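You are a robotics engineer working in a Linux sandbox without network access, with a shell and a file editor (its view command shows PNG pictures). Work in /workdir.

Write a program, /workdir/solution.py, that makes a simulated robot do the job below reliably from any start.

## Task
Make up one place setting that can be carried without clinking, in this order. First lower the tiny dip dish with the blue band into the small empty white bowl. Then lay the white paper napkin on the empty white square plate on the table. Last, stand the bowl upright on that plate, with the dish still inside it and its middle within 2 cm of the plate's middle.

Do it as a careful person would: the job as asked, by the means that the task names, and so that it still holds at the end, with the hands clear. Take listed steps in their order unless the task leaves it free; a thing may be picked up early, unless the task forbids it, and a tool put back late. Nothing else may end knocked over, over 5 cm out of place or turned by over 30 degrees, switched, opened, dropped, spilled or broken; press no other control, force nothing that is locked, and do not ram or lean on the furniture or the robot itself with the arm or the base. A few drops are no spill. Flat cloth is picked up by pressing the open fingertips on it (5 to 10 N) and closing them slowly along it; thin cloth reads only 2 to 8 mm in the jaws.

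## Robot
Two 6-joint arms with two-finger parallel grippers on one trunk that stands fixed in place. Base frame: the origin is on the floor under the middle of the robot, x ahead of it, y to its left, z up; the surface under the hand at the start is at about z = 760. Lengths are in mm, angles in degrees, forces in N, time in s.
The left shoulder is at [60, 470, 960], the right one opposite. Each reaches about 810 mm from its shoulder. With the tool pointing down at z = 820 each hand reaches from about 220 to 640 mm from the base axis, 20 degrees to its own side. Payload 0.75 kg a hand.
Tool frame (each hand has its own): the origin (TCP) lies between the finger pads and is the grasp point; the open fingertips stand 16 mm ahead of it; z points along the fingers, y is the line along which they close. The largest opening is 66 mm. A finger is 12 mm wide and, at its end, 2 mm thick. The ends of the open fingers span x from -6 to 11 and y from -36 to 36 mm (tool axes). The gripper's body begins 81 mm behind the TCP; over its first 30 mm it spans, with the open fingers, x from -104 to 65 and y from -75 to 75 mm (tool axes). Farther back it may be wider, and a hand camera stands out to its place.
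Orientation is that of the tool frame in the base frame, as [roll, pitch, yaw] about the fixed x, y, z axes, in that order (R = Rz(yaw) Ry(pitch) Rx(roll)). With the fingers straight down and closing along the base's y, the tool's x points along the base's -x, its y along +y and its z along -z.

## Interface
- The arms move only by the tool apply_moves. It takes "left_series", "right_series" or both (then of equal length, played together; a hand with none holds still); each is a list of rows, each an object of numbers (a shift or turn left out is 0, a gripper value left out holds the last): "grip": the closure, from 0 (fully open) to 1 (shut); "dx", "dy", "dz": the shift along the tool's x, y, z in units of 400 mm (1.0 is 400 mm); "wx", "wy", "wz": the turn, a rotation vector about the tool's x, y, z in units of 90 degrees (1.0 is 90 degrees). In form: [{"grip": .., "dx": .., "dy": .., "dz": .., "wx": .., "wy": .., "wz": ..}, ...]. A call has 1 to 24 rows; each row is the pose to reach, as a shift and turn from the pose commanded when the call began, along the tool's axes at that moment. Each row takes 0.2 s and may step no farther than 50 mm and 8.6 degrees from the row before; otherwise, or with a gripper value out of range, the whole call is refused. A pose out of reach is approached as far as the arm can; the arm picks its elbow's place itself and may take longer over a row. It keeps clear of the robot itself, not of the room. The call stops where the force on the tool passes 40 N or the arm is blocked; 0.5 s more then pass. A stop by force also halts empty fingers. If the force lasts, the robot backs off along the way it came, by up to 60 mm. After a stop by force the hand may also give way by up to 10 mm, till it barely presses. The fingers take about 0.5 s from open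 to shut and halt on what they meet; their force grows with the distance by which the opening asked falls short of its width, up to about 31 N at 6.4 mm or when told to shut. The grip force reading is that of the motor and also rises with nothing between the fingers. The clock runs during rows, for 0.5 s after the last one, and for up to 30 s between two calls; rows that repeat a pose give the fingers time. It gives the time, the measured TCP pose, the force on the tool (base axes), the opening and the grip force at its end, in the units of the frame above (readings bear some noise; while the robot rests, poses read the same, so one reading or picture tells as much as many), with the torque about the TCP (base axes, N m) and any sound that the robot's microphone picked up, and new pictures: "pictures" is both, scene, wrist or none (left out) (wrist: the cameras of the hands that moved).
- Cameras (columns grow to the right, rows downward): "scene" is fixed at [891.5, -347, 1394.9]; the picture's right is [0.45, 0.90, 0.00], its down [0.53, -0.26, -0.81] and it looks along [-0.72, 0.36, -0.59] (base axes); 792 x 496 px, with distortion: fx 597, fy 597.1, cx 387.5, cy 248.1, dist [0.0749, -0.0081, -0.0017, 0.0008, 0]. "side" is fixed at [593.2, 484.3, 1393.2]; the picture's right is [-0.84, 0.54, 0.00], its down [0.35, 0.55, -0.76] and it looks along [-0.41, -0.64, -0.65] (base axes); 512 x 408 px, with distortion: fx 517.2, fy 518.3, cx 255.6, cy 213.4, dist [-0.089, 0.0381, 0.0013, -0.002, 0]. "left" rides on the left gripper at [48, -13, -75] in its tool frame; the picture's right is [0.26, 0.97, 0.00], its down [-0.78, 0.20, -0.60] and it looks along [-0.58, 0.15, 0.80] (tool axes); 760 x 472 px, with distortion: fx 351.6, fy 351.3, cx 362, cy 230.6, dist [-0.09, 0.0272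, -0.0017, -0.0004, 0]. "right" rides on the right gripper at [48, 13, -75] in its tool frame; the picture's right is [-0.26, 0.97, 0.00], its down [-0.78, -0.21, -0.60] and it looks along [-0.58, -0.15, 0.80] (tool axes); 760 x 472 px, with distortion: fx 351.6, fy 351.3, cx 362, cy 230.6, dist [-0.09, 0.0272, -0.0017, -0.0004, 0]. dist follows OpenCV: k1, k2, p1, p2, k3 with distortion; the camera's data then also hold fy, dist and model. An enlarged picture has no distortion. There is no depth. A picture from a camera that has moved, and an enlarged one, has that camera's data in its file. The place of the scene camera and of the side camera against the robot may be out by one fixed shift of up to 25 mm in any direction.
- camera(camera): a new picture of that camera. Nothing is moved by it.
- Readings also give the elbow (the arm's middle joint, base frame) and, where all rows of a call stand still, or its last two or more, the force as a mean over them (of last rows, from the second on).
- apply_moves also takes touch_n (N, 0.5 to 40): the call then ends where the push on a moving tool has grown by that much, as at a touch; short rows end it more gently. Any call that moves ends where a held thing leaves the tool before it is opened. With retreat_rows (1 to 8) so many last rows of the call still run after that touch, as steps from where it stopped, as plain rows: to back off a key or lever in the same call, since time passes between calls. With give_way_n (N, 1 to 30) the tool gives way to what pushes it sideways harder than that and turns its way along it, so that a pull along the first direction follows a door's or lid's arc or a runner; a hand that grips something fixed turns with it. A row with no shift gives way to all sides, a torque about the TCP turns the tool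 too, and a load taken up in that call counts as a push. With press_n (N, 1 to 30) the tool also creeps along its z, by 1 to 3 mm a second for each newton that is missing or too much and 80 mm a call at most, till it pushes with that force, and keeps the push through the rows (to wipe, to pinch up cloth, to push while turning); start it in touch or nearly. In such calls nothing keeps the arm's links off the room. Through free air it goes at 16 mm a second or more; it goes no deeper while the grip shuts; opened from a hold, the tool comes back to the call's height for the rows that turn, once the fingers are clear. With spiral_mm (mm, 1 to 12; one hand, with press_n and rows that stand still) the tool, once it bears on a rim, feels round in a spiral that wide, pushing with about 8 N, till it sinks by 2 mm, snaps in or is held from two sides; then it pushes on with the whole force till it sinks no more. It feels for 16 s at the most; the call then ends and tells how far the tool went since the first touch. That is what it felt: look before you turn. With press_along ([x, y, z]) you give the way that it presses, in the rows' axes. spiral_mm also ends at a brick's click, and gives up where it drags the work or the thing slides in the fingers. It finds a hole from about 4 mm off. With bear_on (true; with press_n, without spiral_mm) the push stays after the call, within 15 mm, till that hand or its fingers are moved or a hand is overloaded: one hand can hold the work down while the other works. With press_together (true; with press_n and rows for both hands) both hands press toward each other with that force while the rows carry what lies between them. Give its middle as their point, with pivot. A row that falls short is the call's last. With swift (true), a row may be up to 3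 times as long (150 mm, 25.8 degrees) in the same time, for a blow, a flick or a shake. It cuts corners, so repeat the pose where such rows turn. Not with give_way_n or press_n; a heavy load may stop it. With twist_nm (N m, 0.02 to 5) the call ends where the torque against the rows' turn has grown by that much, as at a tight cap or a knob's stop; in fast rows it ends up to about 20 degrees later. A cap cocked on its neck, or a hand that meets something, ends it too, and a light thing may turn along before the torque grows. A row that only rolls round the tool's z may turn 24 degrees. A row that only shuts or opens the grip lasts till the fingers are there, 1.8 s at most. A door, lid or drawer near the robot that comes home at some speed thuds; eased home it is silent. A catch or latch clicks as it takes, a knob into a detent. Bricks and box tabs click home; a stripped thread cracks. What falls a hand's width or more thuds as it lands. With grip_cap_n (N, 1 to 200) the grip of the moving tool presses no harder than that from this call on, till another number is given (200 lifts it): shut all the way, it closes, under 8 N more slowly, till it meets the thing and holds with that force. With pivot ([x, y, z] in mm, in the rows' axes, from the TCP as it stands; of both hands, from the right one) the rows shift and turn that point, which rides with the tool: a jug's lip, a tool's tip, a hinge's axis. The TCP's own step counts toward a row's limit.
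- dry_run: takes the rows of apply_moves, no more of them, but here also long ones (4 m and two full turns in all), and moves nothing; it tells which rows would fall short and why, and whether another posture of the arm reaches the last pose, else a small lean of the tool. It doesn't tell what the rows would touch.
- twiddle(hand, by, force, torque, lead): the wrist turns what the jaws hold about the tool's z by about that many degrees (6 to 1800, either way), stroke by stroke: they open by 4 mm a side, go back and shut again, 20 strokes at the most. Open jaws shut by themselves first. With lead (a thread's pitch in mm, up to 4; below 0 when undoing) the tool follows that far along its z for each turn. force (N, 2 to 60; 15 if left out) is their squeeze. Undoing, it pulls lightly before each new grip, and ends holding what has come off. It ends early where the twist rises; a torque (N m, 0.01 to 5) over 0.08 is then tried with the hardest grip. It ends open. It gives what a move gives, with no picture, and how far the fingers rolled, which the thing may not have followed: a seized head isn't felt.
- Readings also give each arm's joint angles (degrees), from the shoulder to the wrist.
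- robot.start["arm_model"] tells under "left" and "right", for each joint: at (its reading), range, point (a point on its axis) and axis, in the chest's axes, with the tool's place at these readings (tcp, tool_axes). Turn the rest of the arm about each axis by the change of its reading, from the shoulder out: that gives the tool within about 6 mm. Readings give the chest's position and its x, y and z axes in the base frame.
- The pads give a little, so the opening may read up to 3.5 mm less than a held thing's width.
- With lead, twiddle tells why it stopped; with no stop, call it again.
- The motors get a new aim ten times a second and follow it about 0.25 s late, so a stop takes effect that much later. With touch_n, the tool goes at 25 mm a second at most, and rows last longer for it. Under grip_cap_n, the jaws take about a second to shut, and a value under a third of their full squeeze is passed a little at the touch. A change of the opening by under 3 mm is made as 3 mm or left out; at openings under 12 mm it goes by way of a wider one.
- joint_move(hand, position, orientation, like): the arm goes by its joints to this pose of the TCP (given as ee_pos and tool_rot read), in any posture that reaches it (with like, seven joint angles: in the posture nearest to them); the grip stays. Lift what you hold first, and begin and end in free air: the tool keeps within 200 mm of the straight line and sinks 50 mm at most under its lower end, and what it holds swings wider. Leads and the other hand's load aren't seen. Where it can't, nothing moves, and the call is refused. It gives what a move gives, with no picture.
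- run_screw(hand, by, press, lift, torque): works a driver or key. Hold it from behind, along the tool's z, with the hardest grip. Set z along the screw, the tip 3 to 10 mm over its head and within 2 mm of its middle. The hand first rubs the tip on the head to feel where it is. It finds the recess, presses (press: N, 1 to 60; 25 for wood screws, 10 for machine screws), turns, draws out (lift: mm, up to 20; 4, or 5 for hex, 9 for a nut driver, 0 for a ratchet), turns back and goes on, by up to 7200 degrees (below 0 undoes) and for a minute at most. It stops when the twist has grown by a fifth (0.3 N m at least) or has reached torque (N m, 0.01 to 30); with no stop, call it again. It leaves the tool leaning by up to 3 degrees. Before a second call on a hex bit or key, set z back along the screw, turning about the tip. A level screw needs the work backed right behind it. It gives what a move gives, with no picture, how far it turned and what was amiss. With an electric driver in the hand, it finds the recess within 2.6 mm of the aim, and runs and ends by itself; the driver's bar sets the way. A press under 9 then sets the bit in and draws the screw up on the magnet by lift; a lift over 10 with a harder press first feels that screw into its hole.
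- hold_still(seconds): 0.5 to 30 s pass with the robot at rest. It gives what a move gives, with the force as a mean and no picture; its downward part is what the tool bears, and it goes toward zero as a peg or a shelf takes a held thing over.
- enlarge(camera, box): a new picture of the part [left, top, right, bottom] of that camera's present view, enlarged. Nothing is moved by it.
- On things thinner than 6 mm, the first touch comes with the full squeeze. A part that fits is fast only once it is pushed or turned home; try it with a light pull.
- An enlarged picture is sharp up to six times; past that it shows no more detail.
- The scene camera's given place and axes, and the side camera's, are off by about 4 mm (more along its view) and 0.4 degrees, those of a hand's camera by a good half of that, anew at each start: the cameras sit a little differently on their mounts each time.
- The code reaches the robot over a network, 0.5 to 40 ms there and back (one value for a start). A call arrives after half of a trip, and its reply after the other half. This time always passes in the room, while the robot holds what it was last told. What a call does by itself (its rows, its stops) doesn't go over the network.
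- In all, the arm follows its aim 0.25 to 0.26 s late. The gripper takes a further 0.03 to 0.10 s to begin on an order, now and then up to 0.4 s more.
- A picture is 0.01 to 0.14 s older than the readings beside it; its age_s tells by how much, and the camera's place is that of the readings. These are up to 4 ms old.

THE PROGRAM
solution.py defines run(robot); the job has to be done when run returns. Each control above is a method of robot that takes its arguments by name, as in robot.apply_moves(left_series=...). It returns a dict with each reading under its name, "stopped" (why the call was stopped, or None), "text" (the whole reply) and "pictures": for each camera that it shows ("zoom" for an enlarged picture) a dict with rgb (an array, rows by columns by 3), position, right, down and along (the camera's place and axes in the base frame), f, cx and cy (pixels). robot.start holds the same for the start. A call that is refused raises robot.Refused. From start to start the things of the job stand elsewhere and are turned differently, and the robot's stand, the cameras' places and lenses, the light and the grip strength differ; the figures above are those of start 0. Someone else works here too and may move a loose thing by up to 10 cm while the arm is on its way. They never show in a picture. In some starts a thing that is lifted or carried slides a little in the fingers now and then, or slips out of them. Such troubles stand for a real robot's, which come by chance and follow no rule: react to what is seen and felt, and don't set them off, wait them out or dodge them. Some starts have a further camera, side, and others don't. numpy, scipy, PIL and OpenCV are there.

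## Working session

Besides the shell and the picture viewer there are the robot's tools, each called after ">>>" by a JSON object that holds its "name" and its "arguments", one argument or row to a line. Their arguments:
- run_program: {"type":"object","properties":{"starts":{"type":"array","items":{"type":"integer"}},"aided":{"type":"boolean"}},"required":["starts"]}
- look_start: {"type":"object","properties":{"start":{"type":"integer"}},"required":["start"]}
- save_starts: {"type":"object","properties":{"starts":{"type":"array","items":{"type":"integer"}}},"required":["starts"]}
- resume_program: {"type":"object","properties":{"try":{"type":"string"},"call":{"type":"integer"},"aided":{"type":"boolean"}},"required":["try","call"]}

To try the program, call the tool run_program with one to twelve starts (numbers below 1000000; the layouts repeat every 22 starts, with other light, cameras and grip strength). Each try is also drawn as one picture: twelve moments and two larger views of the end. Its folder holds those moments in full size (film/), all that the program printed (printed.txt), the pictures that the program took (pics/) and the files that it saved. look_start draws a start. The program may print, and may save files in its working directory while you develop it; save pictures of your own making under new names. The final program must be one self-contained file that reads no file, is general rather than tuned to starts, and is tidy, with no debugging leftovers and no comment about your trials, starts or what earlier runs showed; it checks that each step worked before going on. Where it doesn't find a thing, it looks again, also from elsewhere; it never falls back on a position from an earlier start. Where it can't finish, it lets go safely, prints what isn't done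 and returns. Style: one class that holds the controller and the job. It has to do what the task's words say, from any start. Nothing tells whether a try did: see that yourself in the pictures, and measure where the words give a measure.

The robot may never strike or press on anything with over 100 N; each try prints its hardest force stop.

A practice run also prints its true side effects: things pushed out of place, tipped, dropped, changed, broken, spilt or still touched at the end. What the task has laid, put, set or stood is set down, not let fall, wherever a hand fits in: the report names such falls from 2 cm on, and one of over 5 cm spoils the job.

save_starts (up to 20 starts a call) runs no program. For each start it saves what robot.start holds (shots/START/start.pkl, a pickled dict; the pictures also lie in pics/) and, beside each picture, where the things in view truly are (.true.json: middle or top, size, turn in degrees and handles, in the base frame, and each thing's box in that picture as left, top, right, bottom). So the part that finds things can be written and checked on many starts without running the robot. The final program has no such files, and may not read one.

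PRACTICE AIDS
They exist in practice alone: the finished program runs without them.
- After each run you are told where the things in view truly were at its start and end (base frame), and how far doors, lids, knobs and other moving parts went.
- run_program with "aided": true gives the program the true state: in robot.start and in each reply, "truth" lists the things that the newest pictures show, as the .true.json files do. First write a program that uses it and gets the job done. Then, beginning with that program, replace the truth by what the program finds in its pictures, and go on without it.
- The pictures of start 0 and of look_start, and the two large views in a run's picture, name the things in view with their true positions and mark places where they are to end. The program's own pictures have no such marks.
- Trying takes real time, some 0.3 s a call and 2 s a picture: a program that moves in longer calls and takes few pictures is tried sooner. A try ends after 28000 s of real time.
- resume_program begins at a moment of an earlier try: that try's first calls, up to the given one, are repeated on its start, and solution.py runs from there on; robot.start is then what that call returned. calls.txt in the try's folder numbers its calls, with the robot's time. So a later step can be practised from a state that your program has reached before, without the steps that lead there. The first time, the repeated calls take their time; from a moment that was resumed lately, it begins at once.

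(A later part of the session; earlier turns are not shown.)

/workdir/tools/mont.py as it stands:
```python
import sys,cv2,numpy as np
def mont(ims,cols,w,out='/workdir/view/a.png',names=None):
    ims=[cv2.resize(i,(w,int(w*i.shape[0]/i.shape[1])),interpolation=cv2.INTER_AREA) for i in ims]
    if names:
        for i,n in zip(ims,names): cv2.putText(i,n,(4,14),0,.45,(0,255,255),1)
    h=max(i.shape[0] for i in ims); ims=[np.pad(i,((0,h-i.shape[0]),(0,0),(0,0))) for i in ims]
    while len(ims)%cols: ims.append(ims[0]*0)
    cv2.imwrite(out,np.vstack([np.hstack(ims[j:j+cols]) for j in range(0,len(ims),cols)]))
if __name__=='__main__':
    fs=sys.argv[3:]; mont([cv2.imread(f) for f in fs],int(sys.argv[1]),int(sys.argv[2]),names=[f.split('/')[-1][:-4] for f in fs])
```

>>> {"name": "run_program", "arguments": {
  "starts": [7,6,14,100,101,102,103,104,105,106],
  "aided": true
}}

```text
start 7: the program ran to its end; ended at 298 s after 182 calls; force stops 0; side effects: none; picture: runs/032_start7/film.png
truly, at the start (base frame, mm): dip dish middle [512.0, -120.0, 775.0], turned 138.0 degrees; small bowl middle [390.0, 131.0, 788.0], turned -135.0 degrees; paper napkin middle [390.0, -340.0, 761.0], its own corners [[329.0, -305.0, 760.0], [349.0, -397.0, 760.0], [445.0, -379.0, 760.0], [427.0, -286.0, 761.0]], 100% lying open; plate at the table edge middle [308.0, -102.0, 770.0], turned 65.0 degrees; wrapper roller handle middle [259.0, 270.0, 817.0], turned to -0.0 degrees (shut 0.0, open 30.0); dough disc middle [412.0, 328.0, 765.0]; wrapper roller middle [241.0, 394.0, 780.0], turned to 0.0 degrees (shut 0.0, open 360.0)
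truly, at the end (base frame, mm): dip dish middle [299.0, -114.0, 797.0], turned 164.0 degrees; small bowl middle [303.0, -112.0, 797.0], turned -175.0 degrees; paper napkin middle [310.0, -110.0, 772.0], its own corners [[262.0, -134.0, 789.0], [298.0, -157.0, 791.0], [376.0, -105.0, 776.0], [302.0, -47.0, 772.0]], 86% lying open; plate at the table edge middle [304.0, -112.0, 770.0], turned 65.0 degrees; chopsticks middle [460.0, -660.0, 764.0], turned -2.0 degrees; teaspoon middle [500.0, -580.0, 767.0], turned -10.0 degrees; wrapper roller handle middle [259.0, 270.0, 817.0], turned to -0.0 degrees (shut 0.0, open 30.0); wrapper roller middle [241.0, 394.0, 780.0], turned to 0.0 degrees (shut 0.0, open 360.0)
truly, parts that move: wrapper roller handle turns from 0 (shut) to 30 (open) degrees: -0 at the start, -0 to -0 on the way, -0 at the end; wrapper roller turns from 0 (shut) to 360 (open) degrees: 0 at the start, 0 to 0 on the way, 0 at the end; wrapper roller swivel turns from 0 (shut) to 360 (open) degrees: 0 at the start, 0 to 0 on the way, 0 at the end
Setback: the fingers stand too far apart on this side of the dish to fit into the bowl
Setback: the fingers stand too far apart on this side of the dish to fit into the bowl
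Setback: the fingers stand too far apart on this side of the dish to fit into the bowl
Setback: the fingers stand too far apart on this side of the dish to fit into the bowl

start 6: the program ran to its end; ended at 319 s after 221 calls; force stops 2, the hardest at 57 N; side effects: none; picture: runs/032_start6/film.png
truly, at the start (base frame, mm): dip dish middle [568.0, -110.0, 775.0], turned -129.0 degrees; small bowl middle [422.0, 139.0, 788.0], turned -149.0 degrees; paper napkin middle [390.0, -340.0, 761.0], its own corners [[329.0, -305.0, 760.0], [349.0, -397.0, 760.0], [445.0, -379.0, 760.0], [427.0, -286.0, 761.0]], 100% lying open; plate at the table edge middle [340.0, -160.0, 770.0], turned -71.0 degrees; wrapper roller handle middle [259.0, 270.0, 817.0], turned to -0.0 degrees (shut 0.0, open 30.0); dough disc middle [412.0, 328.0, 765.0]; wrapper roller middle [241.0, 394.0, 780.0], turned to 0.0 degrees (shut 0.0, open 360.0); dough disc middle [347.0, 405.0, 765.0]; dumpling middle [705.0, -334.0, 774.0]; flour bowl middle [727.0, 133.0, 790.0], turned -90.0 degrees
truly, at the end (base frame, mm): dip dish middle [339.0, -164.0, 795.0], turned -86.0 degrees; small bowl middle [339.0, -164.0, 797.0], turned 146.0 degrees; paper napkin middle [348.0, -152.0, 772.0], its own corners [[291.0, -132.0, 788.0], [314.0, -202.0, 787.0], [407.0, -185.0, 773.0], [375.0, -96.0, 775.0]], 94% lying open; plate at the table edge middle [332.0, -162.0, 770.0], turned -70.0 degrees; chopsticks middle [460.0, -660.0, 764.0], turned -2.0 degrees; teaspoon middle [500.0, -580.0, 767.0], turned -10.0 degrees; wrapper roller handle middle [259.0, 270.0, 817.0], turned to -0.0 degrees (shut 0.0, open 30.0); wrapper roller middle [241.0, 394.0, 780.0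], turned to 0.0 degrees (shut 0.0, open 360.0)
truly, parts that move: wrapper roller handle turns from 0 (shut) to 30 (open) degrees: -0 at the start, -0 to -0 on the way, -0 at the end; wrapper roller turns from 0 (shut) to 360 (open) degrees: 0 at the start, 0 to 0 on the way, 0 at the end; wrapper roller swivel turns from 0 (shut) to 360 (open) degrees: 0 at the start, 0 to 0 on the way, 0 at the end
Setback: the dish is gone from under the fingers
Setback: the fingers stand too far apart on this side of the dish to fit into the bowl
Setback: the fingers shut on too little of the napkin
Setback: stopped in row 14 (right hand): the held thing left the tool; the commanded pose is now the measured one
Setback: stopped in row 5 (right hand): the force on the tool passed its limit at 42 N (the readings are from after the stop); the commanded pose is now the measured one
Setback: stopped in row 5 (right hand): the force on the tool passed its limit at 57 N (the readings are from after the stop); the commanded pose is now the measured one
Setback: the napkin is gone from under the fingers

start 14: the program ran to its end; ended at 159 s after 98 calls; force stops 0; side effects: none; picture: runs/032_start14/film.png
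truly, at the start (base frame, mm): dip dish middle [661.0, -161.0, 775.0], turned -14.0 degrees; small bowl middle [406.0, 1.0, 788.0], turned -83.0 degrees; paper napkin middle [390.0, -440.0, 761.0], its own corners [[329.0, -405.0, 760.0], [349.0, -497.0, 760.0], [445.0, -479.0, 760.0], [427.0, -386.0, 761.0]], 100% lying open; plate at the table edge middle [415.0, -214.0, 770.0], turned -178.0 degrees; wrapper roller handle middle [259.0, 170.0, 817.0], turned to -0.0 degrees (shut 0.0, open 30.0); dough disc middle [412.0, 228.0, 765.0]; wrapper roller middle [241.0, 294.0, 780.0], turned to 0.0 degrees (shut 0.0, open 360.0); dough disc middle [347.0, 305.0, 765.0]; dumpling middle [705.0, -434.0, 774.0]; flour bowl middle [727.0, 33.0, 790.0], turned -90.0 degrees; dumpling middle [714.0, -507.0, 773.0]; dumpling middle [743.0, -428.0, 773.0]; teaspoon middle [500.0, -680.0, 767.0], turned -10.0 degrees
truly, at the end (base frame, mm): dip dish middle [401.0, -215.0, 795.0], turned -62.0 degrees; small bowl middle [401.0, -213.0, 797.0], turned -112.0 degrees; paper napkin middle [406.0, -214.0, 772.0], its own corners [[358.0, -183.0, 793.0], [362.0, -247.0, 791.0], [452.0, -263.0, 773.0], [450.0, -168.0, 772.0]], 91% lying open; plate at the table edge middle [401.0, -214.0, 770.0], turned -179.0 degrees; wrapper roller handle middle [259.0, 170.0, 817.0], turned to -0.0 degrees (shut 0.0, open 30.0); wrapper roller middle [241.0, 294.0, 780.0], turned to 0.0 degrees (shut 0.0, open 360.0); teaspoon middle [500.0, -680.0, 767.0], turned -10.0 degrees; wrapper roller swivel middle [226.0, 429.0, 781.0], turned to 0.0 degrees (shut 0.0, open 360.0); chopsticks middle [460.0, -760.0, 764.0], turned -2.0 degrees; dough disc middle [347.0, 305.0, 765.0]
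truly, parts that move: wrapper roller handle turns from 0 (shut) to 30 (open) degrees: -0 at the start, -0 to -0 on the way, -0 at the end; wrapper roller turns from 0 (shut) to 360 (open) degrees: 0 at the start, 0 to 0 on the way, 0 at the end; wrapper roller swivel turns from 0 (shut) to 360 (open) degrees: 0 at the start, 0 to 0 on the way, 0 at the end

start 100: the program ran to its end; ended at 152 s after 95 calls; force stops 0; side effects: none; picture: runs/032_start100/film.png
truly, at the start (base frame, mm): dip dish middle [614.0, 108.0, 775.0], turned 48.0 degrees; small bowl middle [373.0, 120.0, 788.0], turned -84.0 degrees; paper napkin middle [440.0, -240.0, 761.0], its own corners [[379.0, -205.0, 760.0], [399.0, -297.0, 760.0], [495.0, -279.0, 760.0], [477.0, -186.0, 761.0]], 100% lying open; plate at the table edge middle [420.0, -50.0, 770.0], turned -90.0 degrees; wrapper roller handle middle [309.0, 370.0, 817.0], turned to -0.0 degrees (shut 0.0, open 30.0); dough disc middle [462.0, 428.0, 765.0]; wrapper roller middle [291.0, 494.0, 780.0], turned to 0.0 degrees (shut 0.0, open 360.0); dough disc middle [397.0, 505.0, 765.0]
truly, at the end (base frame, mm): dip dish middle [425.0, -62.0, 795.0], turned 34.0 degrees; small bowl middle [425.0, -62.0, 797.0], turned -145.0 degrees; paper napkin middle [424.0, -47.0, 772.0], its own corners [[385.0, -99.0, 769.0], [459.0, -88.0, 786.0], [475.0, -6.0, 778.0], [381.0, -2.0, 782.0]], 88% lying open; plate at the table edge middle [421.0, -57.0, 770.0], turned -92.0 degrees; chopsticks middle [510.0, -560.0, 764.0], turned -2.0 degrees; teaspoon middle [550.0, -480.0, 767.0], turned -10.0 degrees; wrapper roller handle middle [309.0, 370.0, 817.0], turned to -0.0 degrees (shut 0.0, open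 30.0)
truly, parts that move: wrapper roller handle turns from 0 (shut) to 30 (open) degrees: -0 at the start, -0 to -0 on the way, -0 at the end; wrapper roller turns from 0 (shut) to 360 (open) degrees: 0 at the start, 0 to 0 on the way, 0 at the end; wrapper roller swivel turns from 0 (shut) to 360 (open) degrees: 0 at the start, 0 to 0 on the way, 0 at the end

start 101: the program ran to its end; ended at 187 s after 116 calls; force stops 0; side effects: none; picture: runs/032_start101/film.png
truly, at the start (base frame, mm): dip dish middle [579.0, -174.0, 775.0], turned -103.0 degrees; small bowl middle [449.0, 17.0, 788.0], turned -103.0 degrees; paper napkin middle [390.0, -440.0, 761.0], its own corners [[329.0, -405.0, 760.0], [349.0, -497.0, 760.0], [445.0, -479.0, 760.0], [427.0, -386.0, 761.0]], 100% lying open; plate at the table edge middle [391.0, -186.0, 770.0], turned -163.0 degrees; wrapper roller handle middle [259.0, 170.0, 817.0], turned to -0.0 degrees (shut 0.0, open 30.0); dough disc middle [412.0, 228.0, 765.0]; wrapper roller middle [241.0, 294.0, 780.0], turned to 0.0 degrees (shut 0.0, open 360.0); dough disc middle [347.0, 305.0, 765.0]
truly, at the end (base frame, mm): dip dish middle [380.0, -190.0, 795.0], turned 166.0 degrees; small bowl middle [380.0, -190.0, 797.0], turned -143.0 degrees; paper napkin middle [392.0, -181.0, 771.0], its own corners [[340.0, -158.0, 788.0], [359.0, -233.0, 787.0], [451.0, -213.0, 773.0], [419.0, -124.0, 773.0]], 94% lying open; plate at the table edge middle [380.0, -189.0, 770.0], turned -162.0 degrees; wrapper roller handle middle [259.0, 170.0, 817.0], turned to -0.0 degrees (shut 0.0, open 30.0); wrapper roller middle [241.0, 294.0, 780.0], turned to 0.0 degrees (shut 0.0, open 360.0);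 wrapper roller swivel middle [226.0, 429.0, 781.0], turned to 0.0 degrees (shut 0.0, open 360.0); teaspoon middle [500.0, -680.0, 767.0], turned -10.0 degrees; chopsticks middle [460.0, -760.0, 764.0], turned -2.0 degrees; dough disc middle [347.0, 305.0, 765.0]
truly, parts that move: wrapper roller handle turns from 0 (shut) to 30 (open) degrees: -0 at the start, -0 to -0 on the way, -0 at the end; wrapper roller turns from 0 (shut) to 360 (open) degrees: 0 at the start, 0 to 0 on the way, 0 at the end; wrapper roller swivel turns from 0 (shut) to 360 (open) degrees: 0 at the start, 0 to 0 on the way, 0 at the end
Setback: the fingers stand too far apart on this side of the dish to fit into the bowl

start 102: the program ran to its end; ended at 170 s after 111 calls; force stops 0; side effects: none; picture: runs/032_start102/film.png
truly, at the start (base frame, mm): dip dish middle [661.0, -161.0, 775.0], turned -14.0 degrees; small bowl middle [406.0, 1.0, 788.0], turned -83.0 degrees; paper napkin middle [390.0, -440.0, 761.0], its own corners [[329.0, -405.0, 760.0], [349.0, -497.0, 760.0], [445.0, -479.0, 760.0], [427.0, -386.0, 761.0]], 100% lying open; plate at the table edge middle [415.0, -214.0, 770.0], turned -178.0 degrees; wrapper roller handle middle [259.0, 170.0, 817.0], turned to -0.0 degrees (shut 0.0, open 30.0); dough disc middle [412.0, 228.0, 765.0]; wrapper roller middle [241.0, 294.0, 780.0], turned to 0.0 degrees (shut 0.0, open 360.0); dough disc middle [347.0, 305.0, 765.0]; dough piece middle [552.0, 371.0, 772.0]
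truly, at the end (base frame, mm): dip dish middle [401.0, -215.0, 795.0], turned -63.0 degrees; small bowl middle [401.0, -215.0, 797.0], turned -114.0 degrees; paper napkin middle [413.0, -215.0, 771.0], its own corners [[359.0, -179.0, 769.0], [369.0, -247.0, 791.0], [460.0, -262.0, 774.0], [455.0, -168.0, 774.0]], 92% lying open; plate at the table edge middle [401.0, -215.0, 770.0], turned -180.0 degrees; wrapper roller handle middle [259.0, 170.0, 817.0], turned to -0.0 degrees (shut 0.0, open 30.0); wrapper roller middle [241.0, 294.0, 780.0], turned to 0.0 degrees (shut 0.0, open 360.0); teaspoon middle [500.0, -680.0, 767.0], turned -10.0 degrees; chopsticks middle [460.0, -760.0, 764.0], turned -2.0 degrees; wrapper roller swivel middle [226.0, 429.0, 781.0], turned to 0.0 degrees (shut 0.0, open 360.0); dough disc middle [347.0, 305.0, 765.0]
truly, parts that move: wrapper roller handle turns from 0 (shut) to 30 (open) degrees: -0 at the start, -0 to -0 on the way, -0 at the end; wrapper roller turns from 0 (shut) to 360 (open) degrees: 0 at the start, 0 to 0 on the way, 0 at the end; wrapper roller swivel turns from 0 (shut) to 360 (open) degrees: 0 at the start, 0 to 0 on the way, 0 at the end
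Setback: the fingers stand too far apart on this side of the dish to fit into the bowl

start 103: the program ran to its end; ended at 203 s after 134 calls; force stops 0; side effects: none; picture: runs/032_start103/film.png
truly, at the start (base frame, mm): dip dish middle [533.0, 49.0, 775.0], turned 21.0 degrees; small bowl middle [321.0, 127.0, 788.0], turned 95.0 degrees; paper napkin middle [390.0, -340.0, 761.0], its own corners [[329.0, -305.0, 760.0], [349.0, -397.0, 760.0], [445.0, -379.0, 760.0], [427.0, -286.0, 761.0]], 100% lying open; plate at the table edge middle [396.0, -161.0, 770.0], turned -163.0 degrees; wrapper roller handle middle [258.0, 270.0, 817.0], turned to -0.0 degrees (shut 0.0, open 30.0); dough disc middle [412.0, 328.0, 765.0]; wrapper roller middle [241.0, 394.0, 780.0], turned to 0.0 degrees (shut 0.0, open 360.0); dough disc middle [347.0, 405.0, 765.0]
truly, at the end (base frame, mm): dip dish middle [391.0, -163.0, 795.0], turned 35.0 degrees; small bowl middle [391.0, -163.0, 797.0], turned 35.0 degrees; paper napkin middle [394.0, -157.0, 771.0], its own corners [[330.0, -138.0, 771.0], [365.0, -200.0, 791.0], [453.0, -189.0, 773.0], [422.0, -100.0, 777.0]], 94% lying open; plate at the table edge middle [391.0, -162.0, 770.0], turned -163.0 degrees; chopsticks middle [460.0, -660.0, 764.0], turned -2.0 degrees; wrapper roller handle middle [258.0, 270.0, 817.0], turned to -0.0 degrees (shut 0.0, open 30.0); teaspoon middle [500.0, -580.0, 767.0], turned -10.0 degrees; wrapper roller middle [241.0, 394.0, 780.0], turned to 0.0 degrees (shut 0.0, open 360.0); dough disc middle [347.0, 405.0, 765.0]
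truly, parts that move: wrapper roller handle turns from 0 (shut) to 30 (open) degrees: -0 at the start, -0 to -0 on the way, -0 at the end; wrapper roller turns from 0 (shut) to 360 (open) degrees: 0 at the start, 0 to 0 on the way, 0 at the end; wrapper roller swivel turns from 0 (shut) to 360 (open) degrees: 0 at the start, 0 to 0 on the way, 0 at the end
Setback: stopped in row 9 (left hand): the held thing left the tool; the commanded pose is now the measured one
Setback: the fingers stand too far apart on this side of the dish to fit into the bowl

start 104: the program ran to its end; ended at 234 s after 160 calls; force stops 0; side effects: none; picture: runs/032_start104/film.png
truly, at the start (base frame, mm): dip dish middle [601.0, 98.0, 775.0], turned 24.0 degrees; small bowl middle [445.0, 108.0, 788.0], turned -27.0 degrees; paper napkin middle [440.0, -290.0, 761.0], its own corners [[379.0, -255.0, 760.0], [399.0, -347.0, 760.0], [495.0, -329.0, 760.0], [477.0, -236.0, 761.0]], 100% lying open; plate at the table edge middle [386.0, -115.0, 770.0], turned 2.0 degrees; wrapper roller handle middle [309.0, 320.0, 817.0], turned to -0.0 degrees (shut 0.0, open 30.0); dough disc middle [462.0, 378.0, 765.0]; wrapper roller middle [291.0, 444.0, 780.0], turned to 0.0 degrees (shut 0.0, open 360.0); dough disc middle [397.0, 455.0, 765.0]
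truly, at the end (base frame, mm): dip dish middle [383.0, -115.0, 795.0], turned 36.0 degrees; small bowl middle [383.0, -115.0, 797.0], turned -93.0 degrees; paper napkin middle [366.0, -112.0, 771.0], its own corners [[324.0, -82.0, 801.0], [323.0, -155.0, 786.0], [415.0, -157.0, 769.0], [406.0, -62.0, 770.0]], 91% lying open; plate at the table edge middle [376.0, -115.0, 770.0], turned 2.0 degrees; chopsticks middle [510.0, -610.0, 764.0], turned -2.0 degrees; wrapper roller handle middle [309.0, 320.0, 817.0], turned to -0.0 degrees (shut 0.0, open 30.0); teaspoon middle [550.0, -530.0, 767.0], turned -10.0 degrees; wrapper roller middle [291.0, 444.0, 780.0], turned to 0.0 degrees (shut 0.0, open 360.0)
truly, parts that move: wrapper roller handle turns from 0 (shut) to 30 (open) degrees: -0 at the start, -0 to -0 on the way, -0 at the end; wrapper roller turns from 0 (shut) to 360 (open) degrees: 0 at the start, 0 to 0 on the way, 0 at the end; wrapper roller swivel turns from 0 (shut) to 360 (open) degrees: 0 at the start, 0 to 0 on the way, 0 at the end
Setback: the fingers stand too far apart on this side of the dish to fit into the bowl
Setback: the fingers stand too far apart on this side of the dish to fit into the bowl
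Setback: the fingers stand too far apart on this side of the dish to fit into the bowl
Setback: the fingers stand too far apart on this side of the dish to fit into the bowl

start 105: the program ran to its end; ended at 188 s after 114 calls; force stops 0; side effects: none; picture: runs/032_start105/film.png
truly, at the start (base frame, mm): dip dish middle [554.0, -151.0, 775.0], turned -87.0 degrees; small bowl middle [499.0, 101.0, 788.0], turned 27.0 degrees; paper napkin middle [390.0, -340.0, 761.0], its own corners [[329.0, -305.0, 760.0], [349.0, -397.0, 760.0], [445.0, -379.0, 760.0], [427.0, -286.0, 761.0]], 100% lying open; plate at the table edge middle [311.0, -145.0, 770.0], turned 124.0 degrees; wrapper roller handle middle [258.0, 270.0, 817.0], turned to -0.0 degrees (shut 0.0, open 30.0); dumpling middle [705.0, -334.0, 774.0]; dough disc middle [412.0, 328.0, 765.0]; wrapper roller middle [241.0, 394.0, 780.0], turned to 0.0 degrees (shut 0.0, open 360.0); dumpling middle [714.0, -407.0, 773.0]; teaspoon middle [500.0, -580.0, 767.0], turned -10.0 degrees; dumpling middle [743.0, -327.0, 773.0]; dumpling middle [749.0, -394.0, 773.0]; dough disc middle [347.0, 405.0, 765.0]; dumpling middle [731.0, -476.0, 774.0]
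truly, at the end (base frame, mm): dip dish middle [302.0, -156.0, 795.0], turned -94.0 degrees; small bowl middle [302.0, -156.0, 797.0], turned -17.0 degrees; paper napkin middle [309.0, -153.0, 772.0], its own corners [[251.0, -158.0, 792.0], [290.0, -203.0, 791.0], [373.0, -168.0, 772.0], [318.0, -91.0, 775.0]], 90% lying open; plate at the table edge middle [300.0, -154.0, 770.0], turned 122.0 degrees; chopsticks middle [460.0, -660.0, 764.0], turned -2.0 degrees; teaspoon middle [500.0, -580.0, 767.0], turned -10.0 degrees; wrapper roller handle middle [258.0, 270.0, 817.0], turned to -0.0 degrees (shut 0.0, open 30.0); wrapper roller middle [241.0, 394.0, 780.0], turned to 0.0 degrees (shut 0.0, open 360.0); dough disc middle [347.0, 405.0, 765.0]
truly, parts that move: wrapper roller handle turns from 0 (shut) to 30 (open) degrees: -0 at the start, -0 to -0 on the way, -0 at the end; wrapper roller turns from 0 (shut) to 360 (open) degrees: 0 at the start, 0 to 0 on the way, 0 at the end; wrapper roller swivel turns from 0 (shut) to 360 (open) degrees: 0 at the start, 0 to 0 on the way, 0 at the end

start 106: the program ran to its end; ended at 415 s after 319 calls; force stops 0; side effects: rice bowl tipped; picture: runs/032_start106/film.png
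truly, at the start (base frame, mm): dip dish middle [525.0, 28.0, 775.0], turned 125.0 degrees; small bowl middle [269.0, 39.0, 788.0], turned -15.0 degrees; paper napkin middle [390.0, -340.0, 761.0], its own corners [[329.0, -305.0, 760.0], [349.0, -397.0, 760.0], [445.0, -379.0, 760.0], [427.0, -286.0, 761.0]], 100% lying open; plate at the table edge middle [318.0, -164.0, 770.0], turned 165.0 degrees; wrapper roller handle middle [259.0, 270.0, 817.0], turned to -0.0 degrees (shut 0.0, open 30.0); dough disc middle [412.0, 328.0, 765.0]; wrapper roller middle [241.0, 394.0, 780.0], turned to 0.0 degrees (shut 0.0, open 360.0)
truly, at the end (base frame, mm): dip dish middle [230.0, -48.0, 794.0], turned 156.0 degrees; small bowl middle [247.0, -50.0, 797.0], turned -19.0 degrees; paper napkin middle [329.0, -170.0, 772.0], its own corners [[274.0, -194.0, 771.0], [343.0, -224.0, 790.0], [391.0, -148.0, 774.0], [304.0, -111.0, 773.0]], 91% lying open; plate at the table edge middle [317.0, -178.0, 770.0], turned 163.0 degrees; chopsticks middle [460.0, -660.0, 764.0], turned -2.0 degrees; teaspoon middle [500.0, -580.0, 767.0], turned -10.0 degrees; wrapper roller handle middle [259.0, 270.0, 817.0], turned to -0.0 degrees (shut 0.0, open 30.0); wrapper roller middle [241.0, 394.0, 780.0], turned to 0.0 degrees (shut 0.0, open 360.0)
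truly, parts that move: wrapper roller handle turns from 0 (shut) to 30 (open) degrees: -0 at the start, -0 to -0 on the way, -0 at the end; wrapper roller turns from 0 (shut) to 360 (open) degrees: 0 at the start, 0 to 0 on the way, 0 at the end; wrapper roller swivel turns from 0 (shut) to 360 (open) degrees: 0 at the start, 0 to 0 on the way, 0 at the end
Setback: stopped in row 10 (left hand): the held thing left the tool; the commanded pose is now the measured one
Setback: the bowl does not show in the fingers
Setback: stopped in row 12 (right hand): the held thing left the tool; the commanded pose is now the measured one
Setback: the bowl is not where it was thought to be
Setback: the bowl is not where it was thought to be
Setback: the bowl is not where it was thought to be
Setback: the bowl is not where it was thought to be
Setback: the bowl is not where it was thought to be
Setback: the bowl is not where it was thought to be
Setback: the bowl is not where it was thought to be
Setback: the bowl is not where it was thought to be
Setback: the bowl is not where it was thought to be
Setback: the bowl is not where it was thought to be
Setback: the bowl is not where it was thought to be
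Setback: the bowl is not where it was thought to be
Setback: the bowl is not where it was thought to be
Setback: the bowl is not where it was thought to be
Setback: the bowl is not where it was thought to be
Setback: the bowl is not where it was thought to be
Setback: the bowl is not where it was thought to be
Not done: the bowl does not stand in the middle of the plate
```

```bash
cd /workdir && tools/sm 'runs/032*' | cut -c1-900
```

```text
032_start100 r:survey@0 l:take d@12 d13 d10 d11 d11 d11 tilt1/2 r:take n@43 td-3 td-4 paper(2.3,15.2,0.79) tilt1/2 r:take b@70 d11 d16 d16 td1 tilt1/1 END [T, T, T] 144.9 real 341  dish [425 -62 795] tilt 1 bowl [425 -62 797] tilt 0 plate [421 -57 770] tilt 0 [424 -47 772] top 786.0 open 0.88
032_start101 r:survey@0 r:take d@12 d11 !!the fingers stand too far apart on this side of the dish  r:take d@31 d10 d13 d11 d11 d11 tilt2/0 r:take n@62 td5 td3 paper(13.6,7.7,0.85) tilt1/0 r:take b@90 d10 d6 d8 td-4 tilt1/0 END [T, T, T] 179.9 real 443  dish [380 -190 795] tilt 0 bowl [380 -190 797] tilt 0 plate [380 -189 770] tilt 0 [392 -181 771] top 788.0 open 0.94
032_start102 r:survey@0 r:take d@12 d13 !!the fingers stand too far apart on this side of the dish  r:take d@27 d12 d14 d13 d13 d12 tilt1/1 r:take n@58 td-1 td-0 paper(13.2,-0.8,0.83) tilt1/1 r:take b@86 d11 d12 d13 td2 tilt1/0 END [T, T, T] 162.8 real 375  dish [401 -215 795] tilt 0 bowl [401 -215 797] tilt 0 plate [401 -215 770] tilt 0 [413 -215 771] top 791.0 open 0.92
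032_start103 r:survey@0 l:take d@12 d10 !!row 9 (left hand): the held thing left the too l:take d@31 d13 !!the fingers stand too far apart on this side of the dish  l:take d@48 d14 d12 d11 d12 d12 tilt12/12 r:take n@80 td0 td-4 paper(8.6,8.3,0.84) tilt11/12 r:take b@108 d12 d14 d13 td-2 tilt1/0 END [T, T, T] 196.4 real 447  dish [391 -163 795] tilt 0 bowl [391 -163 797] tilt 0 plate [391 -162 770] tilt 0 [394 -157 771] top 791.0 open 0.94
032_start104 r:survey@0 l:take d@12 d12 !!the fingers stand too far apart on this side of the dish  l:take d@27 d12 !!the fingers stand too far apart on this side of the dish  l:take d@42 d11 !!the fingers stand too far apart on this side of the dish  l:take d@57 d10 !!the fingers stand too far apart on this side of the dish  l:take d@74 d12 d12 d10 d10 d10 tilt1/1 r:take n@107 td0 td1 paper(-6.2,2.7,0.84) tilt1/1 r:take b@135 d11 d17 d20 td7 tilt1/0 END [T, T, T] 226.8 real 457  dish [383 -115 795] tilt 0 bowl [383 -115 797] tilt 0 plate [376 -115 770] tilt 0 [366 -112 771] top 801.0 open 0.91
032_start105 r:survey@0 l:take b@8 d11 d16 l:set_aside@16 td3 r:take d@29 d12 d11 d12 d10 d11 tilt4/3 r:take n@61 td6 td-5 paper(14.8,5.4,0.78) tilt2/3 r:take b@89 d13 d14 d14 td0 tilt0/0 END [T, T, T] 180.2 real 425  dish [302 -156 795] tilt 0 bowl [302 -156 797] tilt 0 plate [300 -154 770] tilt 0 [309 -153 772] top 792.0 open 0.9
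032_start106 r:survey@0 l:take d@12 d13 d14 !!row 10 (left hand): the held thing left the to l:take d@31 d11 d9 d8 MOVED d8 MOVED d7 d7 tilt3/4 r:take n@69 td-2 td-1 paper(13.5,10.2,0.82) tilt6/4 r:take b@97 d12 !!the bowl does not show in the fingers () r:set_aside@105 td8 tilt4/4 r:take b@117 d12 d9 !!row 12 (right hand): the held thing left the t !!the bowl is not where it was thought to be ('bowl',) r:survey@138 !!the bowl is not where it was thought to be ('bowl',) r:survey@155 !!the bowl is not where it was thought to be ('bowl',) r:survey@166 !!the bowl is not where it was thought to be ('bowl',) r:survey@177 !!the bowl is not where it was thought to be ('bowl',) r:survey@202 !!the bowl is not where it was thought to be ('bowl',) r:survey@227 !!the bowl is not where it was thought to be ('bowl',) l:survey@239 !!the bowl is not where it was thought to be ('bowl',) l:survey@246 !!th
032_start14 r:survey@0 r:take d@12 d12 d11 d11 d10 d7 tilt1/3 r:take n@45 td-7 td-1 paper(13.1,1.4,0.83) tilt1/3 r:take b@73 d11 d12 d13 td-2 tilt2/3 END [T, T, T] 151.6 real 372  dish [401 -215 795] tilt 3 bowl [401 -213 797] tilt 0 plate [401 -214 770] tilt 0 [406 -214 772] top 793.0 open 0.91
032_start6 r:survey@0 l:take b@8 d13 d11 l:set_aside@16 td-1 r:take d@29 !!the dish is gone from under the fingers () r:take d@42 d11 !!the fingers stand too far apart on this side of the dish  r:take d@57 d12 d10 d10 d9 d10 tilt2/3 r:take n@89 td6 !!the fingers shut on too little of the napkin () paper(0.,0.,0.00) r:take n@107 td13 !!row 14 (right hand): the held thing left the t paper(0.,0.,0.00) r:take n@125 !!row 5 (right hand): the force on the tool pass paper(0.,0.,0.00) r:take n@141 !!row 5 (right hand): the force on the tool pass paper(0.,0.,0.00) r:take n@157 !!the napkin is gone from under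 the fingers () paper(0.,0.,0.00) r:take n@168 td7 td-2 paper(18.,14.1,0.82) tilt4/3 r:take b@196 d12 d16 d16 td0 tilt1/0 END [T, T, T] 311.9 real 691  dish [339 -164 795] tilt 0 bowl [339 -164 797] tilt 0 plate [332 -162 770] tilt 0 [348 -152 772] top 788.0 open 0.94
032_start7 r:survey@0 l:take b@8 d13 d12 l:set_aside@16 td0 r:take d@30 d11 !!the fingers stand too far apart on this side of the dish  r:take d@46 d15 !!the fingers stand too far apart on this side of the dish  r:take d@63 d15 !!the fingers stand too far apart on this side of the dish  r:take d@79 d12 !!the fingers stand too far apart on this side of the dish  r:take d@95 d12 d8 d9 d10 d9 tilt17/17 r:take n@126 td5 td3 paper(11.3,7.7,0.77) tilt17/17 l:take b@155 d11 d11 d14 td0 tilt15/16 END [T, T, T] 290.6 real 575  dish [299 -114 797] tilt 16 bowl [303 -112 797] tilt 0 plate [304 -112 770] tilt 0 [310 -110 772] top 791.0 open 0.86
```

```bash
cd /workdir && grep -n "stand_bowl" runs/032_start106/log.txt | head -3; awk '/stand_bowl/{c++} c>=1' runs/032_start106/log.txt | head -70 | cut -c1-190
```

```text
91:[91 t139] right stand_bowl 
109:[110 t165] right stand_bowl 
129:[130 t192] right stand_bowl 
[91 t139] right stand_bowl 
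   52_r_plate b0.85 s0.85 v0.90 [ 319.  -174.3  776.3] lean 1.0 T:plate [ 317 -173  770] tilt 0
   53_r_bowl b0.27 s0.27 v0.86 [ 311.  -195.8  828.2] lean 0.7 T:bowl [272  39 788] tilt 0
   54_scene_plate b0.97 s0.97 v1.00 [ 319.9 -152.8  784.8] lean 0.1 T:plate [ 317 -173  770] tilt 0
   55_side_plate b0.96 s0.96 v1.00 [ 320.  -167.3  788.9] lean 0.2 T:plate [ 317 -173  770] tilt 0
   56_r_bowl b0.77 s0.77 v0.88 [274.4  43.7 813.1] lean 0.5 T:bowl [272  39 788] tilt 0
   57_r_dish b0.00 s0.88 v0.94 [272.8  44.2 799.6] lean 6.5 T:dish [271  41 787] tilt 4
[97 t144] right take bowl
   58_r_dish b0.00 s0.88 v0.94 [272.8  44.2 799.6] lean 6.5 T:dish [271  41 787] tilt 4
   59_r_bowl b0.86 s0.86 v0.74 [273.7  42.6 812.8] lean 0.3 T:bowl [272  39 788] tilt 0
   60_r_bowl b0.00 s0.78 v0.69 [273.9  41.9 813.4] lean 0.2 T:bowl [272  39 788] tilt 0
    rim_in_fingers [ 1.9 12.1] w 21.1
   61_r_bowl b0.00 s0.24 v0.54 [277.5  42.1 845.4] lean 8.1 T:bowl [264  38 796] tilt 22
!!!! SETBACK the bowl does not show in the fingers ()
[105 t156] right recover 
[105 t156] right set_aside 
    touch_down 7.605213956826674 w 2.5
[108 t162] right release    
[110 t165] right stand_bowl 
   62_r_plate b0.83 s0.83 v0.90 [ 320.1 -174.5  777.8] lean 0.6 T:plate [ 317 -173  770] tilt 0
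   63_r_bowl b0.32 s0.32 v0.86 [ 319.  -194.4  823. ] lean 1.1 T:bowl [276  45 788] tilt 0
   64_scene_plate b0.97 s0.97 v1.00 [ 319.7 -153.   784.5] lean 0.1 T:plate [ 317 -173  770] tilt 0
   65_side_plate b0.96 s0.96 v1.00 [ 320.  -167.2  788.7] lean 0.2 T:plate [ 317 -173  770] tilt 0
   66_r_bowl b0.80 s0.80 v0.86 [279.9  48.6 813.4] lean 0.8 T:bowl [276  45 788] tilt 0
   67_r_dish b0.00 s0.90 v0.91 [278.3  47.8 799.4] lean 4.4 T:dish [278  46 787] tilt 4
[117 t172] right take bowl
   68_r_dish b0.00 s0.90 v0.91 [278.3  47.8 799.4] lean 4.4 T:dish [278  46 787] tilt 4
   69_r_bowl b0.84 s0.84 v0.72 [278.3  48.3 812.4] lean 0.5 T:bowl [276  45 788] tilt 0
   70_r_bowl b0.00 s0.73 v0.69 [278.6  48.6 813.5] lean 0.0 T:bowl [276  45 788] tilt 0
    rim_in_fingers [ 2.3 12. ] w 21.0
   71_r_bowl b0.00 s0.81 v0.50 [281.2  52.8 846.7] lean 0.8 T:bowl [278  49 823] tilt 0
    rim_in_fingers [1.5 9.8] w 2.5
    held [ -4.1 -52.8  17.9] [ -2.1 -22.6 -97.4] gf 32.7
   72_scene_plate b0.97 s0.97 v1.00 [ 320.1 -152.8  784.9] lean 0.1 T:plate [ 317 -173  770] tilt 0
[126 t184] right lower_bowl 
   STOP 127 stopped in row 12 (right hand): the held thing left the tool; the commanded pose is now the measured one
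!!!! SETBACK stopped in row 12 (right hand): the held thing left the tool; the commanded pose is now the measured one ()
[127 t188] right recover 
[130 t192] right stand_bowl 
   73_r_plate b0.82 s0.82 v0.90 [ 320.6 -178.3  778. ] lean 0.4 T:plate [ 317 -178  770] tilt 0
   74_r_bowl b0.26 s0.26 v0.88 [ 311.2 -202.8  829.3] lean 0.3 T:bowl [247 -50 797] tilt 43
   75_scene_plate b0.96 s0.96 v1.00 [ 320.2 -157.4  783.9] lean 0.1 T:plate [ 317 -178  770] tilt 0
   76_side_plate b0.96 s0.96 v1.00 [ 321.3 -171.6  788.8] lean 0.2 T:plate [ 317 -178  770] tilt 0
   77_r_bowl b0.37 s0.37 v0.66 [ 274.2 -189.6  833.3] lean 0.3 T:bowl [247 -50 797] tilt 43
   78_r_bowl b0.41 s0.51 v0.62 [233.3 -55.8 835.5] lean 0.8 T:bowl [247 -50 797] tilt 43
!!!! SETBACK the bowl is not where it was thought to be ('bowl',)
[138 t198] right recover 
[138 t198] right survey 
   79_scene_bowl b0.48 s0.48 v1.00 [251.  -29.8 819.3] lean 0.3 T:bowl [247 -50 797] tilt 43
   80_side_bowl b0.53 s0.53 v1.00 [256.6 -60.5 833.4] lean 0.4 T:bowl [247 -50 797] tilt 43
    {'bowl': array([254. , -46.6, 817. ]), 'dish': array([267. ,  43.6, 799.6]), 'napkin': array([ 321.9, -160.3,  766.1]), 'plate': array([ 321.1, -178.9,  778.1])}
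[141 t201] left stand_bowl 
   81_r_plate b0.84 s0.84 v0.90 [ 321.4 -174.6  776.8] lean 0.1 T:plate [ 317 -178  770] tilt 0
   82_r_bowl b0.30 s0.30 v0.86 [ 311.7 -199.8  828.8] lean 0.2 T:bowl [247 -50 797] tilt 43
   83_scene_plate b0.97 s0.97 v1.00 [ 320.5 -157.3  784.3] lean 0.1 T:plate [ 317 -178  770] tilt 0
   84_side_plate b0.96 s0.96 v1.00 [ 321.  -171.4  788.5] lean 0.1 T:plate [ 317 -178  770] tilt 0
   85_r_bowl b0.00 s0.40 v1.00 [235.8 -40.  792.5] lean 1.5 T:bowl [247 -50 797] tilt 43
   86_r_bowl b0.46 s0.46 v1.00 [233.9 -45.  827. ] lean 1.1 T:bowl [247 -50 797] tilt 43
   87_r_bowl b0.35 s0.38 v0.90 [245.7 -43.  796.4] lean 1.9 T:bowl [247 -50 797] tilt 43
   88_r_bowl b0.50 s0.50 v1.00 [235.4 -49.7 825.1] lean 2.1 T:bowl [247 -50 797] tilt 43
   89_r_bowl b0.26 s0.28 v0.91 [243.4 -49.2 796.6] lean 3.7 T:bowl [247 -50 797] tilt 43
!!!! SETBACK the bowl is not where it was thought to be ('bowl',)
[155 t214] right recover 
[155 t214] right survey 
   90_scene_bowl b0.48 s0.48 v1.00 [250.8 -29.8 819. ] lean 0.3 T:bowl [247 -50 797] tilt 43
   91_side_bowl b0.54 s0.54 v1.00 [253.9 -58.  829.7] lean 0.4 T:bowl [247 -50 797] tilt 43
    {'bowl': array([ 306.1, -219.2,  817. ]), 'dish': array([267. ,  43.6, 799.6]), 'napkin': array([ 321.9, -160.3,  766.1]), 'plate': array([ 321.5, -174.4,  776.9])}
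[158 t218] left stand_bowl 
   92_r_plate b0.82 s0.82 v0.83 [ 322.6 -181.   774.4] lean 3.4 T:plate [ 317 -178  770] tilt 0
   93_r_bowl b0.29 s0.29 v0.84 [ 325.6 -175.2  814.1] lean 1.5 T:bowl [247 -50 797] tilt 43
```

```bash
cd /workdir && python3 tools/mont.py 2 760 runs/032_start106/78_r_bowl.jpg runs/032_start106/79_scene_bowl.jpg runs/032_start106/80_side_bowl.jpg runs/032_start106/61_r_bowl.jpg; sed -n 125,131p runs/032_start106/calls.txt | cut -c1-300; ls runs/032_start106 | grep -v "^[0-9]"
```

```text
125 183.6 s camera
126 184.2 s camera
127 188.1 s apply_moves
128 189.2 s apply_moves
129 189.9 s joint_move
130 191.7 s apply_moves
131 193.1 s apply_moves
calls.txt
end.jpg
film
film.png
log.txt
mov.txt
pics
printed.txt
solution.py
```

View /workdir/view/a.png

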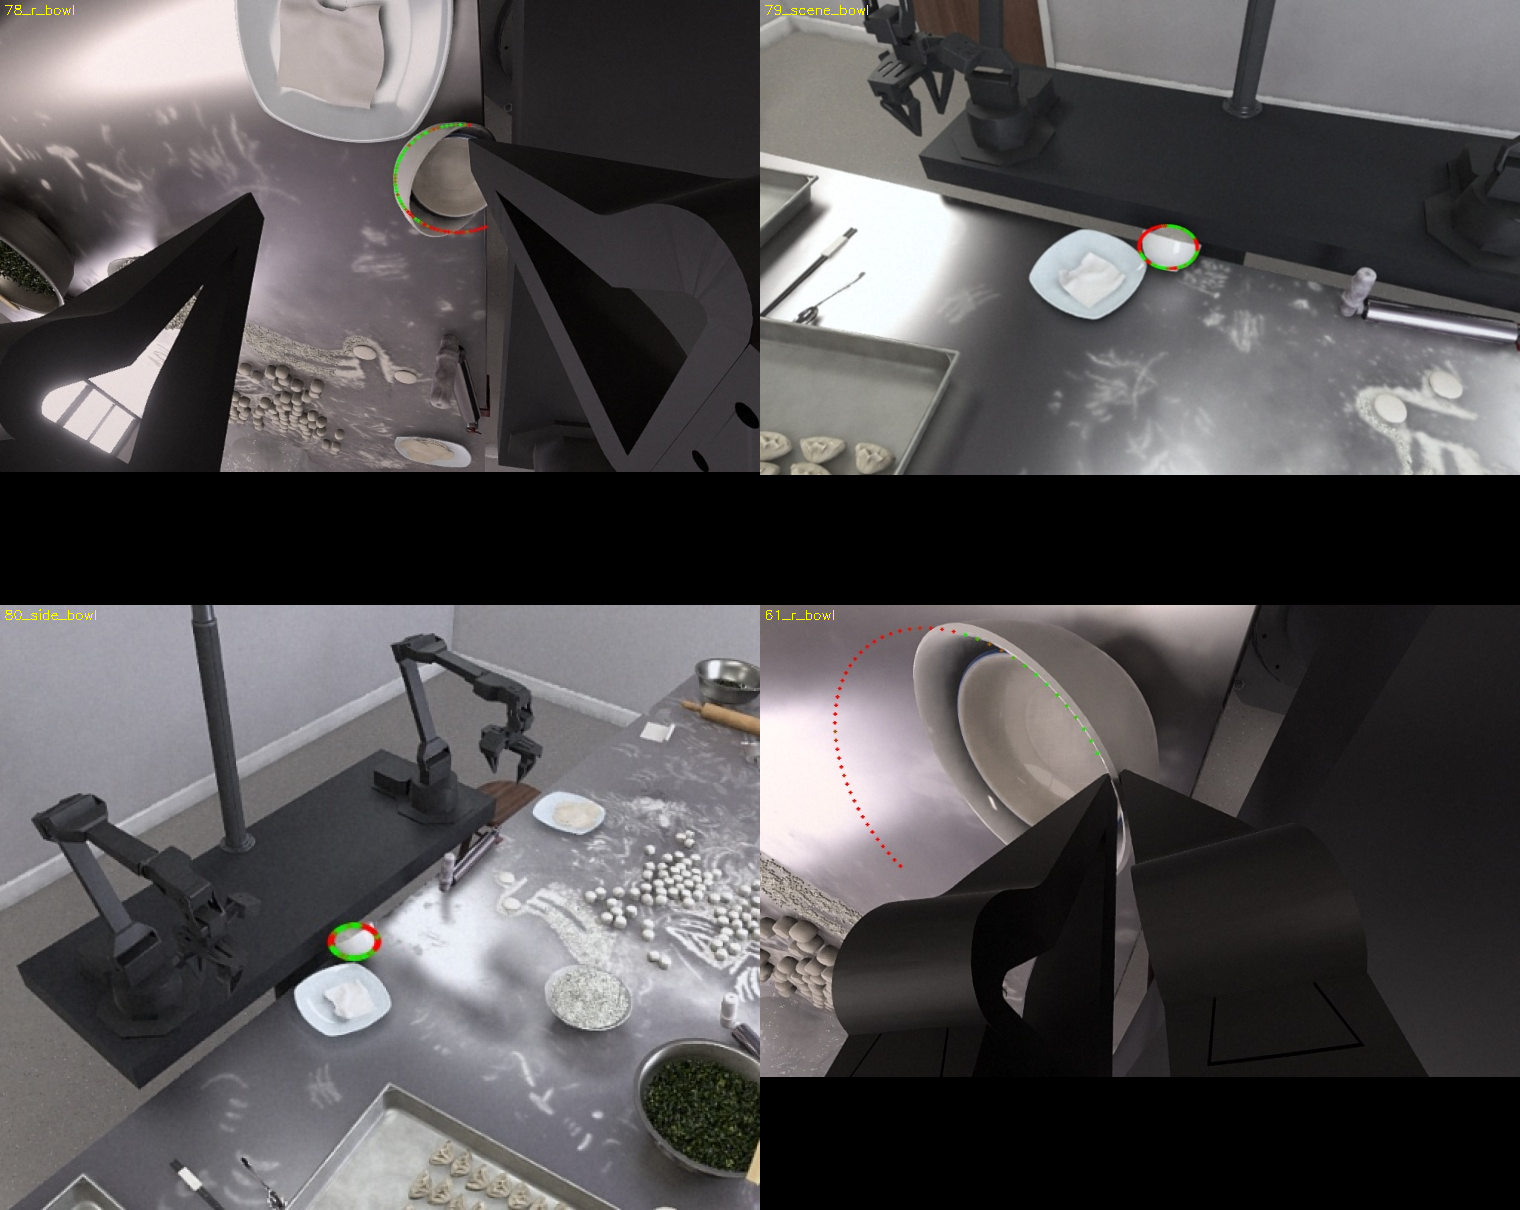

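```bash
cd /workdir && awk '/take_napkin/{c++} c>=1' runs/032_start6/log.txt | grep -v "_plate\|paper\|recover\|lay_napkin" | head -42 | cut -c1-150; grep -n "^1[0-6][0-9] " runs/032_start6/mov.txt | sed -n 1,40p | cut -c1-100 | grep " 15 \| 8 \| 4 "
```

```text
[89 t137] right take_napkin napkin
   50_r_napkin b0.82 s0.82 v0.75 [ 381.5 -329.8  751. ] lean 0.0 T:[ 390 -340  761] top 764.0 open 1.0
    touch_down 6.09184628906155 w 32.2
!!!! SETBACK the fingers shut on too little of the napkin ()
   54_r_napkin b0.60 s0.60 v0.84 [ 363.8 -348.6  753.8] lean 0.0 T:[ 375 -345  762] top 771.0 open 1.0
[107 t163] right take_napkin napkin
   55_r_napkin b0.57 s0.63 v0.73 [ 371.  -333.7  747. ] lean 0.0 T:[ 375 -345  762] top 771.0 open 1.0
   56_r_napkin b0.52 s0.62 v0.72 [ 377.5 -335.1  743.9] lean 0.0 T:[ 375 -345  762] top 771.0 open 1.0
    touch_down 12.972139056067135 w 32.2
   STOP 115 stopped in row 14 (right hand): the held thing left the tool; the commanded pose is now the measured one
!!!! SETBACK stopped in row 14 (right hand): the held thing left the tool; the commanded pose is now the measured one ()
   60_r_napkin b0.50 s0.64 v0.90 [ 360.3 -344.4  750.4] lean 0.0 T:[ 372 -344  762] top 777.0 open 0.97
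[125 t185] right take_napkin napkin
   61_r_napkin b0.47 s0.54 v0.75 [ 369.1 -330.   745.1] lean 0.0 T:[ 372 -344  762] top 777.0 open 0.97
   62_r_napkin b0.28 s0.54 v0.70 [ 380.4 -331.5  737.3] lean 0.0 T:[ 372 -344  762] top 777.0 open 0.97
   STOP 131 stopped in row 5 (right hand): the force on the tool passed its limit at 42 N (the readings are from after the stop); the commanded pose i
!!!! SETBACK stopped in row 5 (right hand): the force on the tool passed its limit at 42 N (the readings are from after the ()
   66_r_napkin b0.56 s0.57 v0.99 [ 363.5 -343.7  750.4] lean 0.0 T:[ 374 -344  762] top 777.0 open 0.96
[141 t203] right take_napkin napkin
   67_r_napkin b0.44 s0.53 v0.75 [ 371.2 -330.1  745.4] lean 0.0 T:[ 374 -344  762] top 777.0 open 0.96
   68_r_napkin b0.27 s0.53 v0.65 [ 383.9 -338.   736.8] lean 0.0 T:[ 374 -344  762] top 777.0 open 0.96
   STOP 147 stopped in row 5 (right hand): the force on the tool passed its limit at 57 N (the readings are from after the stop); the commanded pose i
!!!! SETBACK stopped in row 5 (right hand): the force on the tool passed its limit at 57 N (the readings are from after the ()
   72_r_napkin b0.54 s0.61 v0.95 [ 364.  -343.9  749.4] lean 0.0 T:[ 374 -344  762] top 777.0 open 0.96
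[157 t222] right take_napkin napkin
   73_r_napkin b0.33 s0.42 v0.77 [ 364.6 -335.2  754.6] lean 0.0 T:[ 374 -344  762] top 777.0 open 0.96
!!!! SETBACK the napkin is gone from under the fingers ()
   77_r_napkin b0.56 s0.59 v0.97 [ 364.1 -344.1  752.3] lean 0.0 T:[ 374 -344  762] top 777.0 open 0.96
[168 t234] right take_napkin napkin
   78_r_napkin b0.38 s0.57 v0.77 [ 365.8 -332.3  751. ] lean 0.0 T:[ 374 -344  762] top 777.0 open 0.96
    touch_down 6.935717205441506 w 32.2
    napkin w 1.4
[177 t251] right spread   plate
    touch_down -1.6246776194860786 w 1.4
[190 t275] right stand_bowl 
   84_r_bowl b0.25 s0.25 v0.81 [ 334.  -136.4  819.4] lean 1.2 T:bowl [400  31 788] tilt 0
   87_r_bowl b0.84 s0.84 v0.86 [398.7  41.5 811.4] lean 0.2 T:bowl [400  31 788] tilt 0
   88_r_dish b0.00 s0.93 v0.96 [397.7  41.8 798.3] lean 4.5 T:dish [399  32 787] tilt 3
[196 t280] right take bowl
   89_r_dish b0.00 s0.93 v0.96 [397.7  41.8 798.3] lean 4.5 T:dish [399  32 787] tilt 3
   90_r_bowl b0.85 s0.85 v0.73 [395.2  40.6 809.5] lean 1.1 T:bowl [400  31 788] tilt 0
   91_r_bowl b0.00 s0.78 v0.67 [395.   41.1 810.9] lean 0.2 T:bowl [400  31 788] tilt 0
51:108 r None 15 1 1 D282 dq2 2.8 err -2.4 -0.5 -0.6 ms 0.03 0.08
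52:110 r None 15 1 1 D297 dq2 2.9 err 0.5 0.2 0.5 ms 0.05 0.09
53:112 r None 8 1 1 D303 dq2 5.1 err 0.8 -0.3 0.4 ms 0.05 0.09
54:113 r None 4 0 1 D302 dq2 1.6 err 0.3 -0.7 4.1 ms 0.05 0.09
55:117 r None 8 0 0 D309 dq2 -6.7 err 3.4 0.3 3.2 ms 0.05 0.09
59:126 r None 15 1 1 D281 dq2 4.0 err -1.2 0.3 -0.1 ms 0.13 0.13
60:128 r None 15 1 1 D298 dq2 3.3 err 1.2 0.3 -0.3 ms 0.05 0.09
61:130 r None 8 1 1 D307 dq2 6.5 err 0.7 -1.4 -0.4 ms 0.03 0.08
62:133 r None 8 0 0 D309 dq2 -7.0 err 3.0 -0.5 3.9 ms 0.03 0.08
66:142 r None 15 1 1 D285 dq2 5.1 err -0.8 0.3 -0.1 ms 0.09 0.11
67:144 r None 15 1 1 D299 dq2 2.9 err 1.1 0.1 0.1 ms 0.04 0.08
68:146 r None 8 1 1 D307 dq2 6.3 err 0.9 -1.8 0.7 ms 0.06 0.09
69:149 r None 8 0 0 D311 dq2 -6.9 err 3.2 0.5 2.9 ms 0.06 0.09
73:158 r None 15 1 1 D286 dq2 4.7 err -0.3 0.3 -0.4 ms 0.13 0.13
74:161 r None 8 0 1 D285 dq2 -6.2 err 0.8 -0.2 0.9 ms 0.13 0.13
78:169 r None 15 1 1 D286 dq2 4.1 err 0.4 0.2 -0.5 ms 0.10 0.10
```

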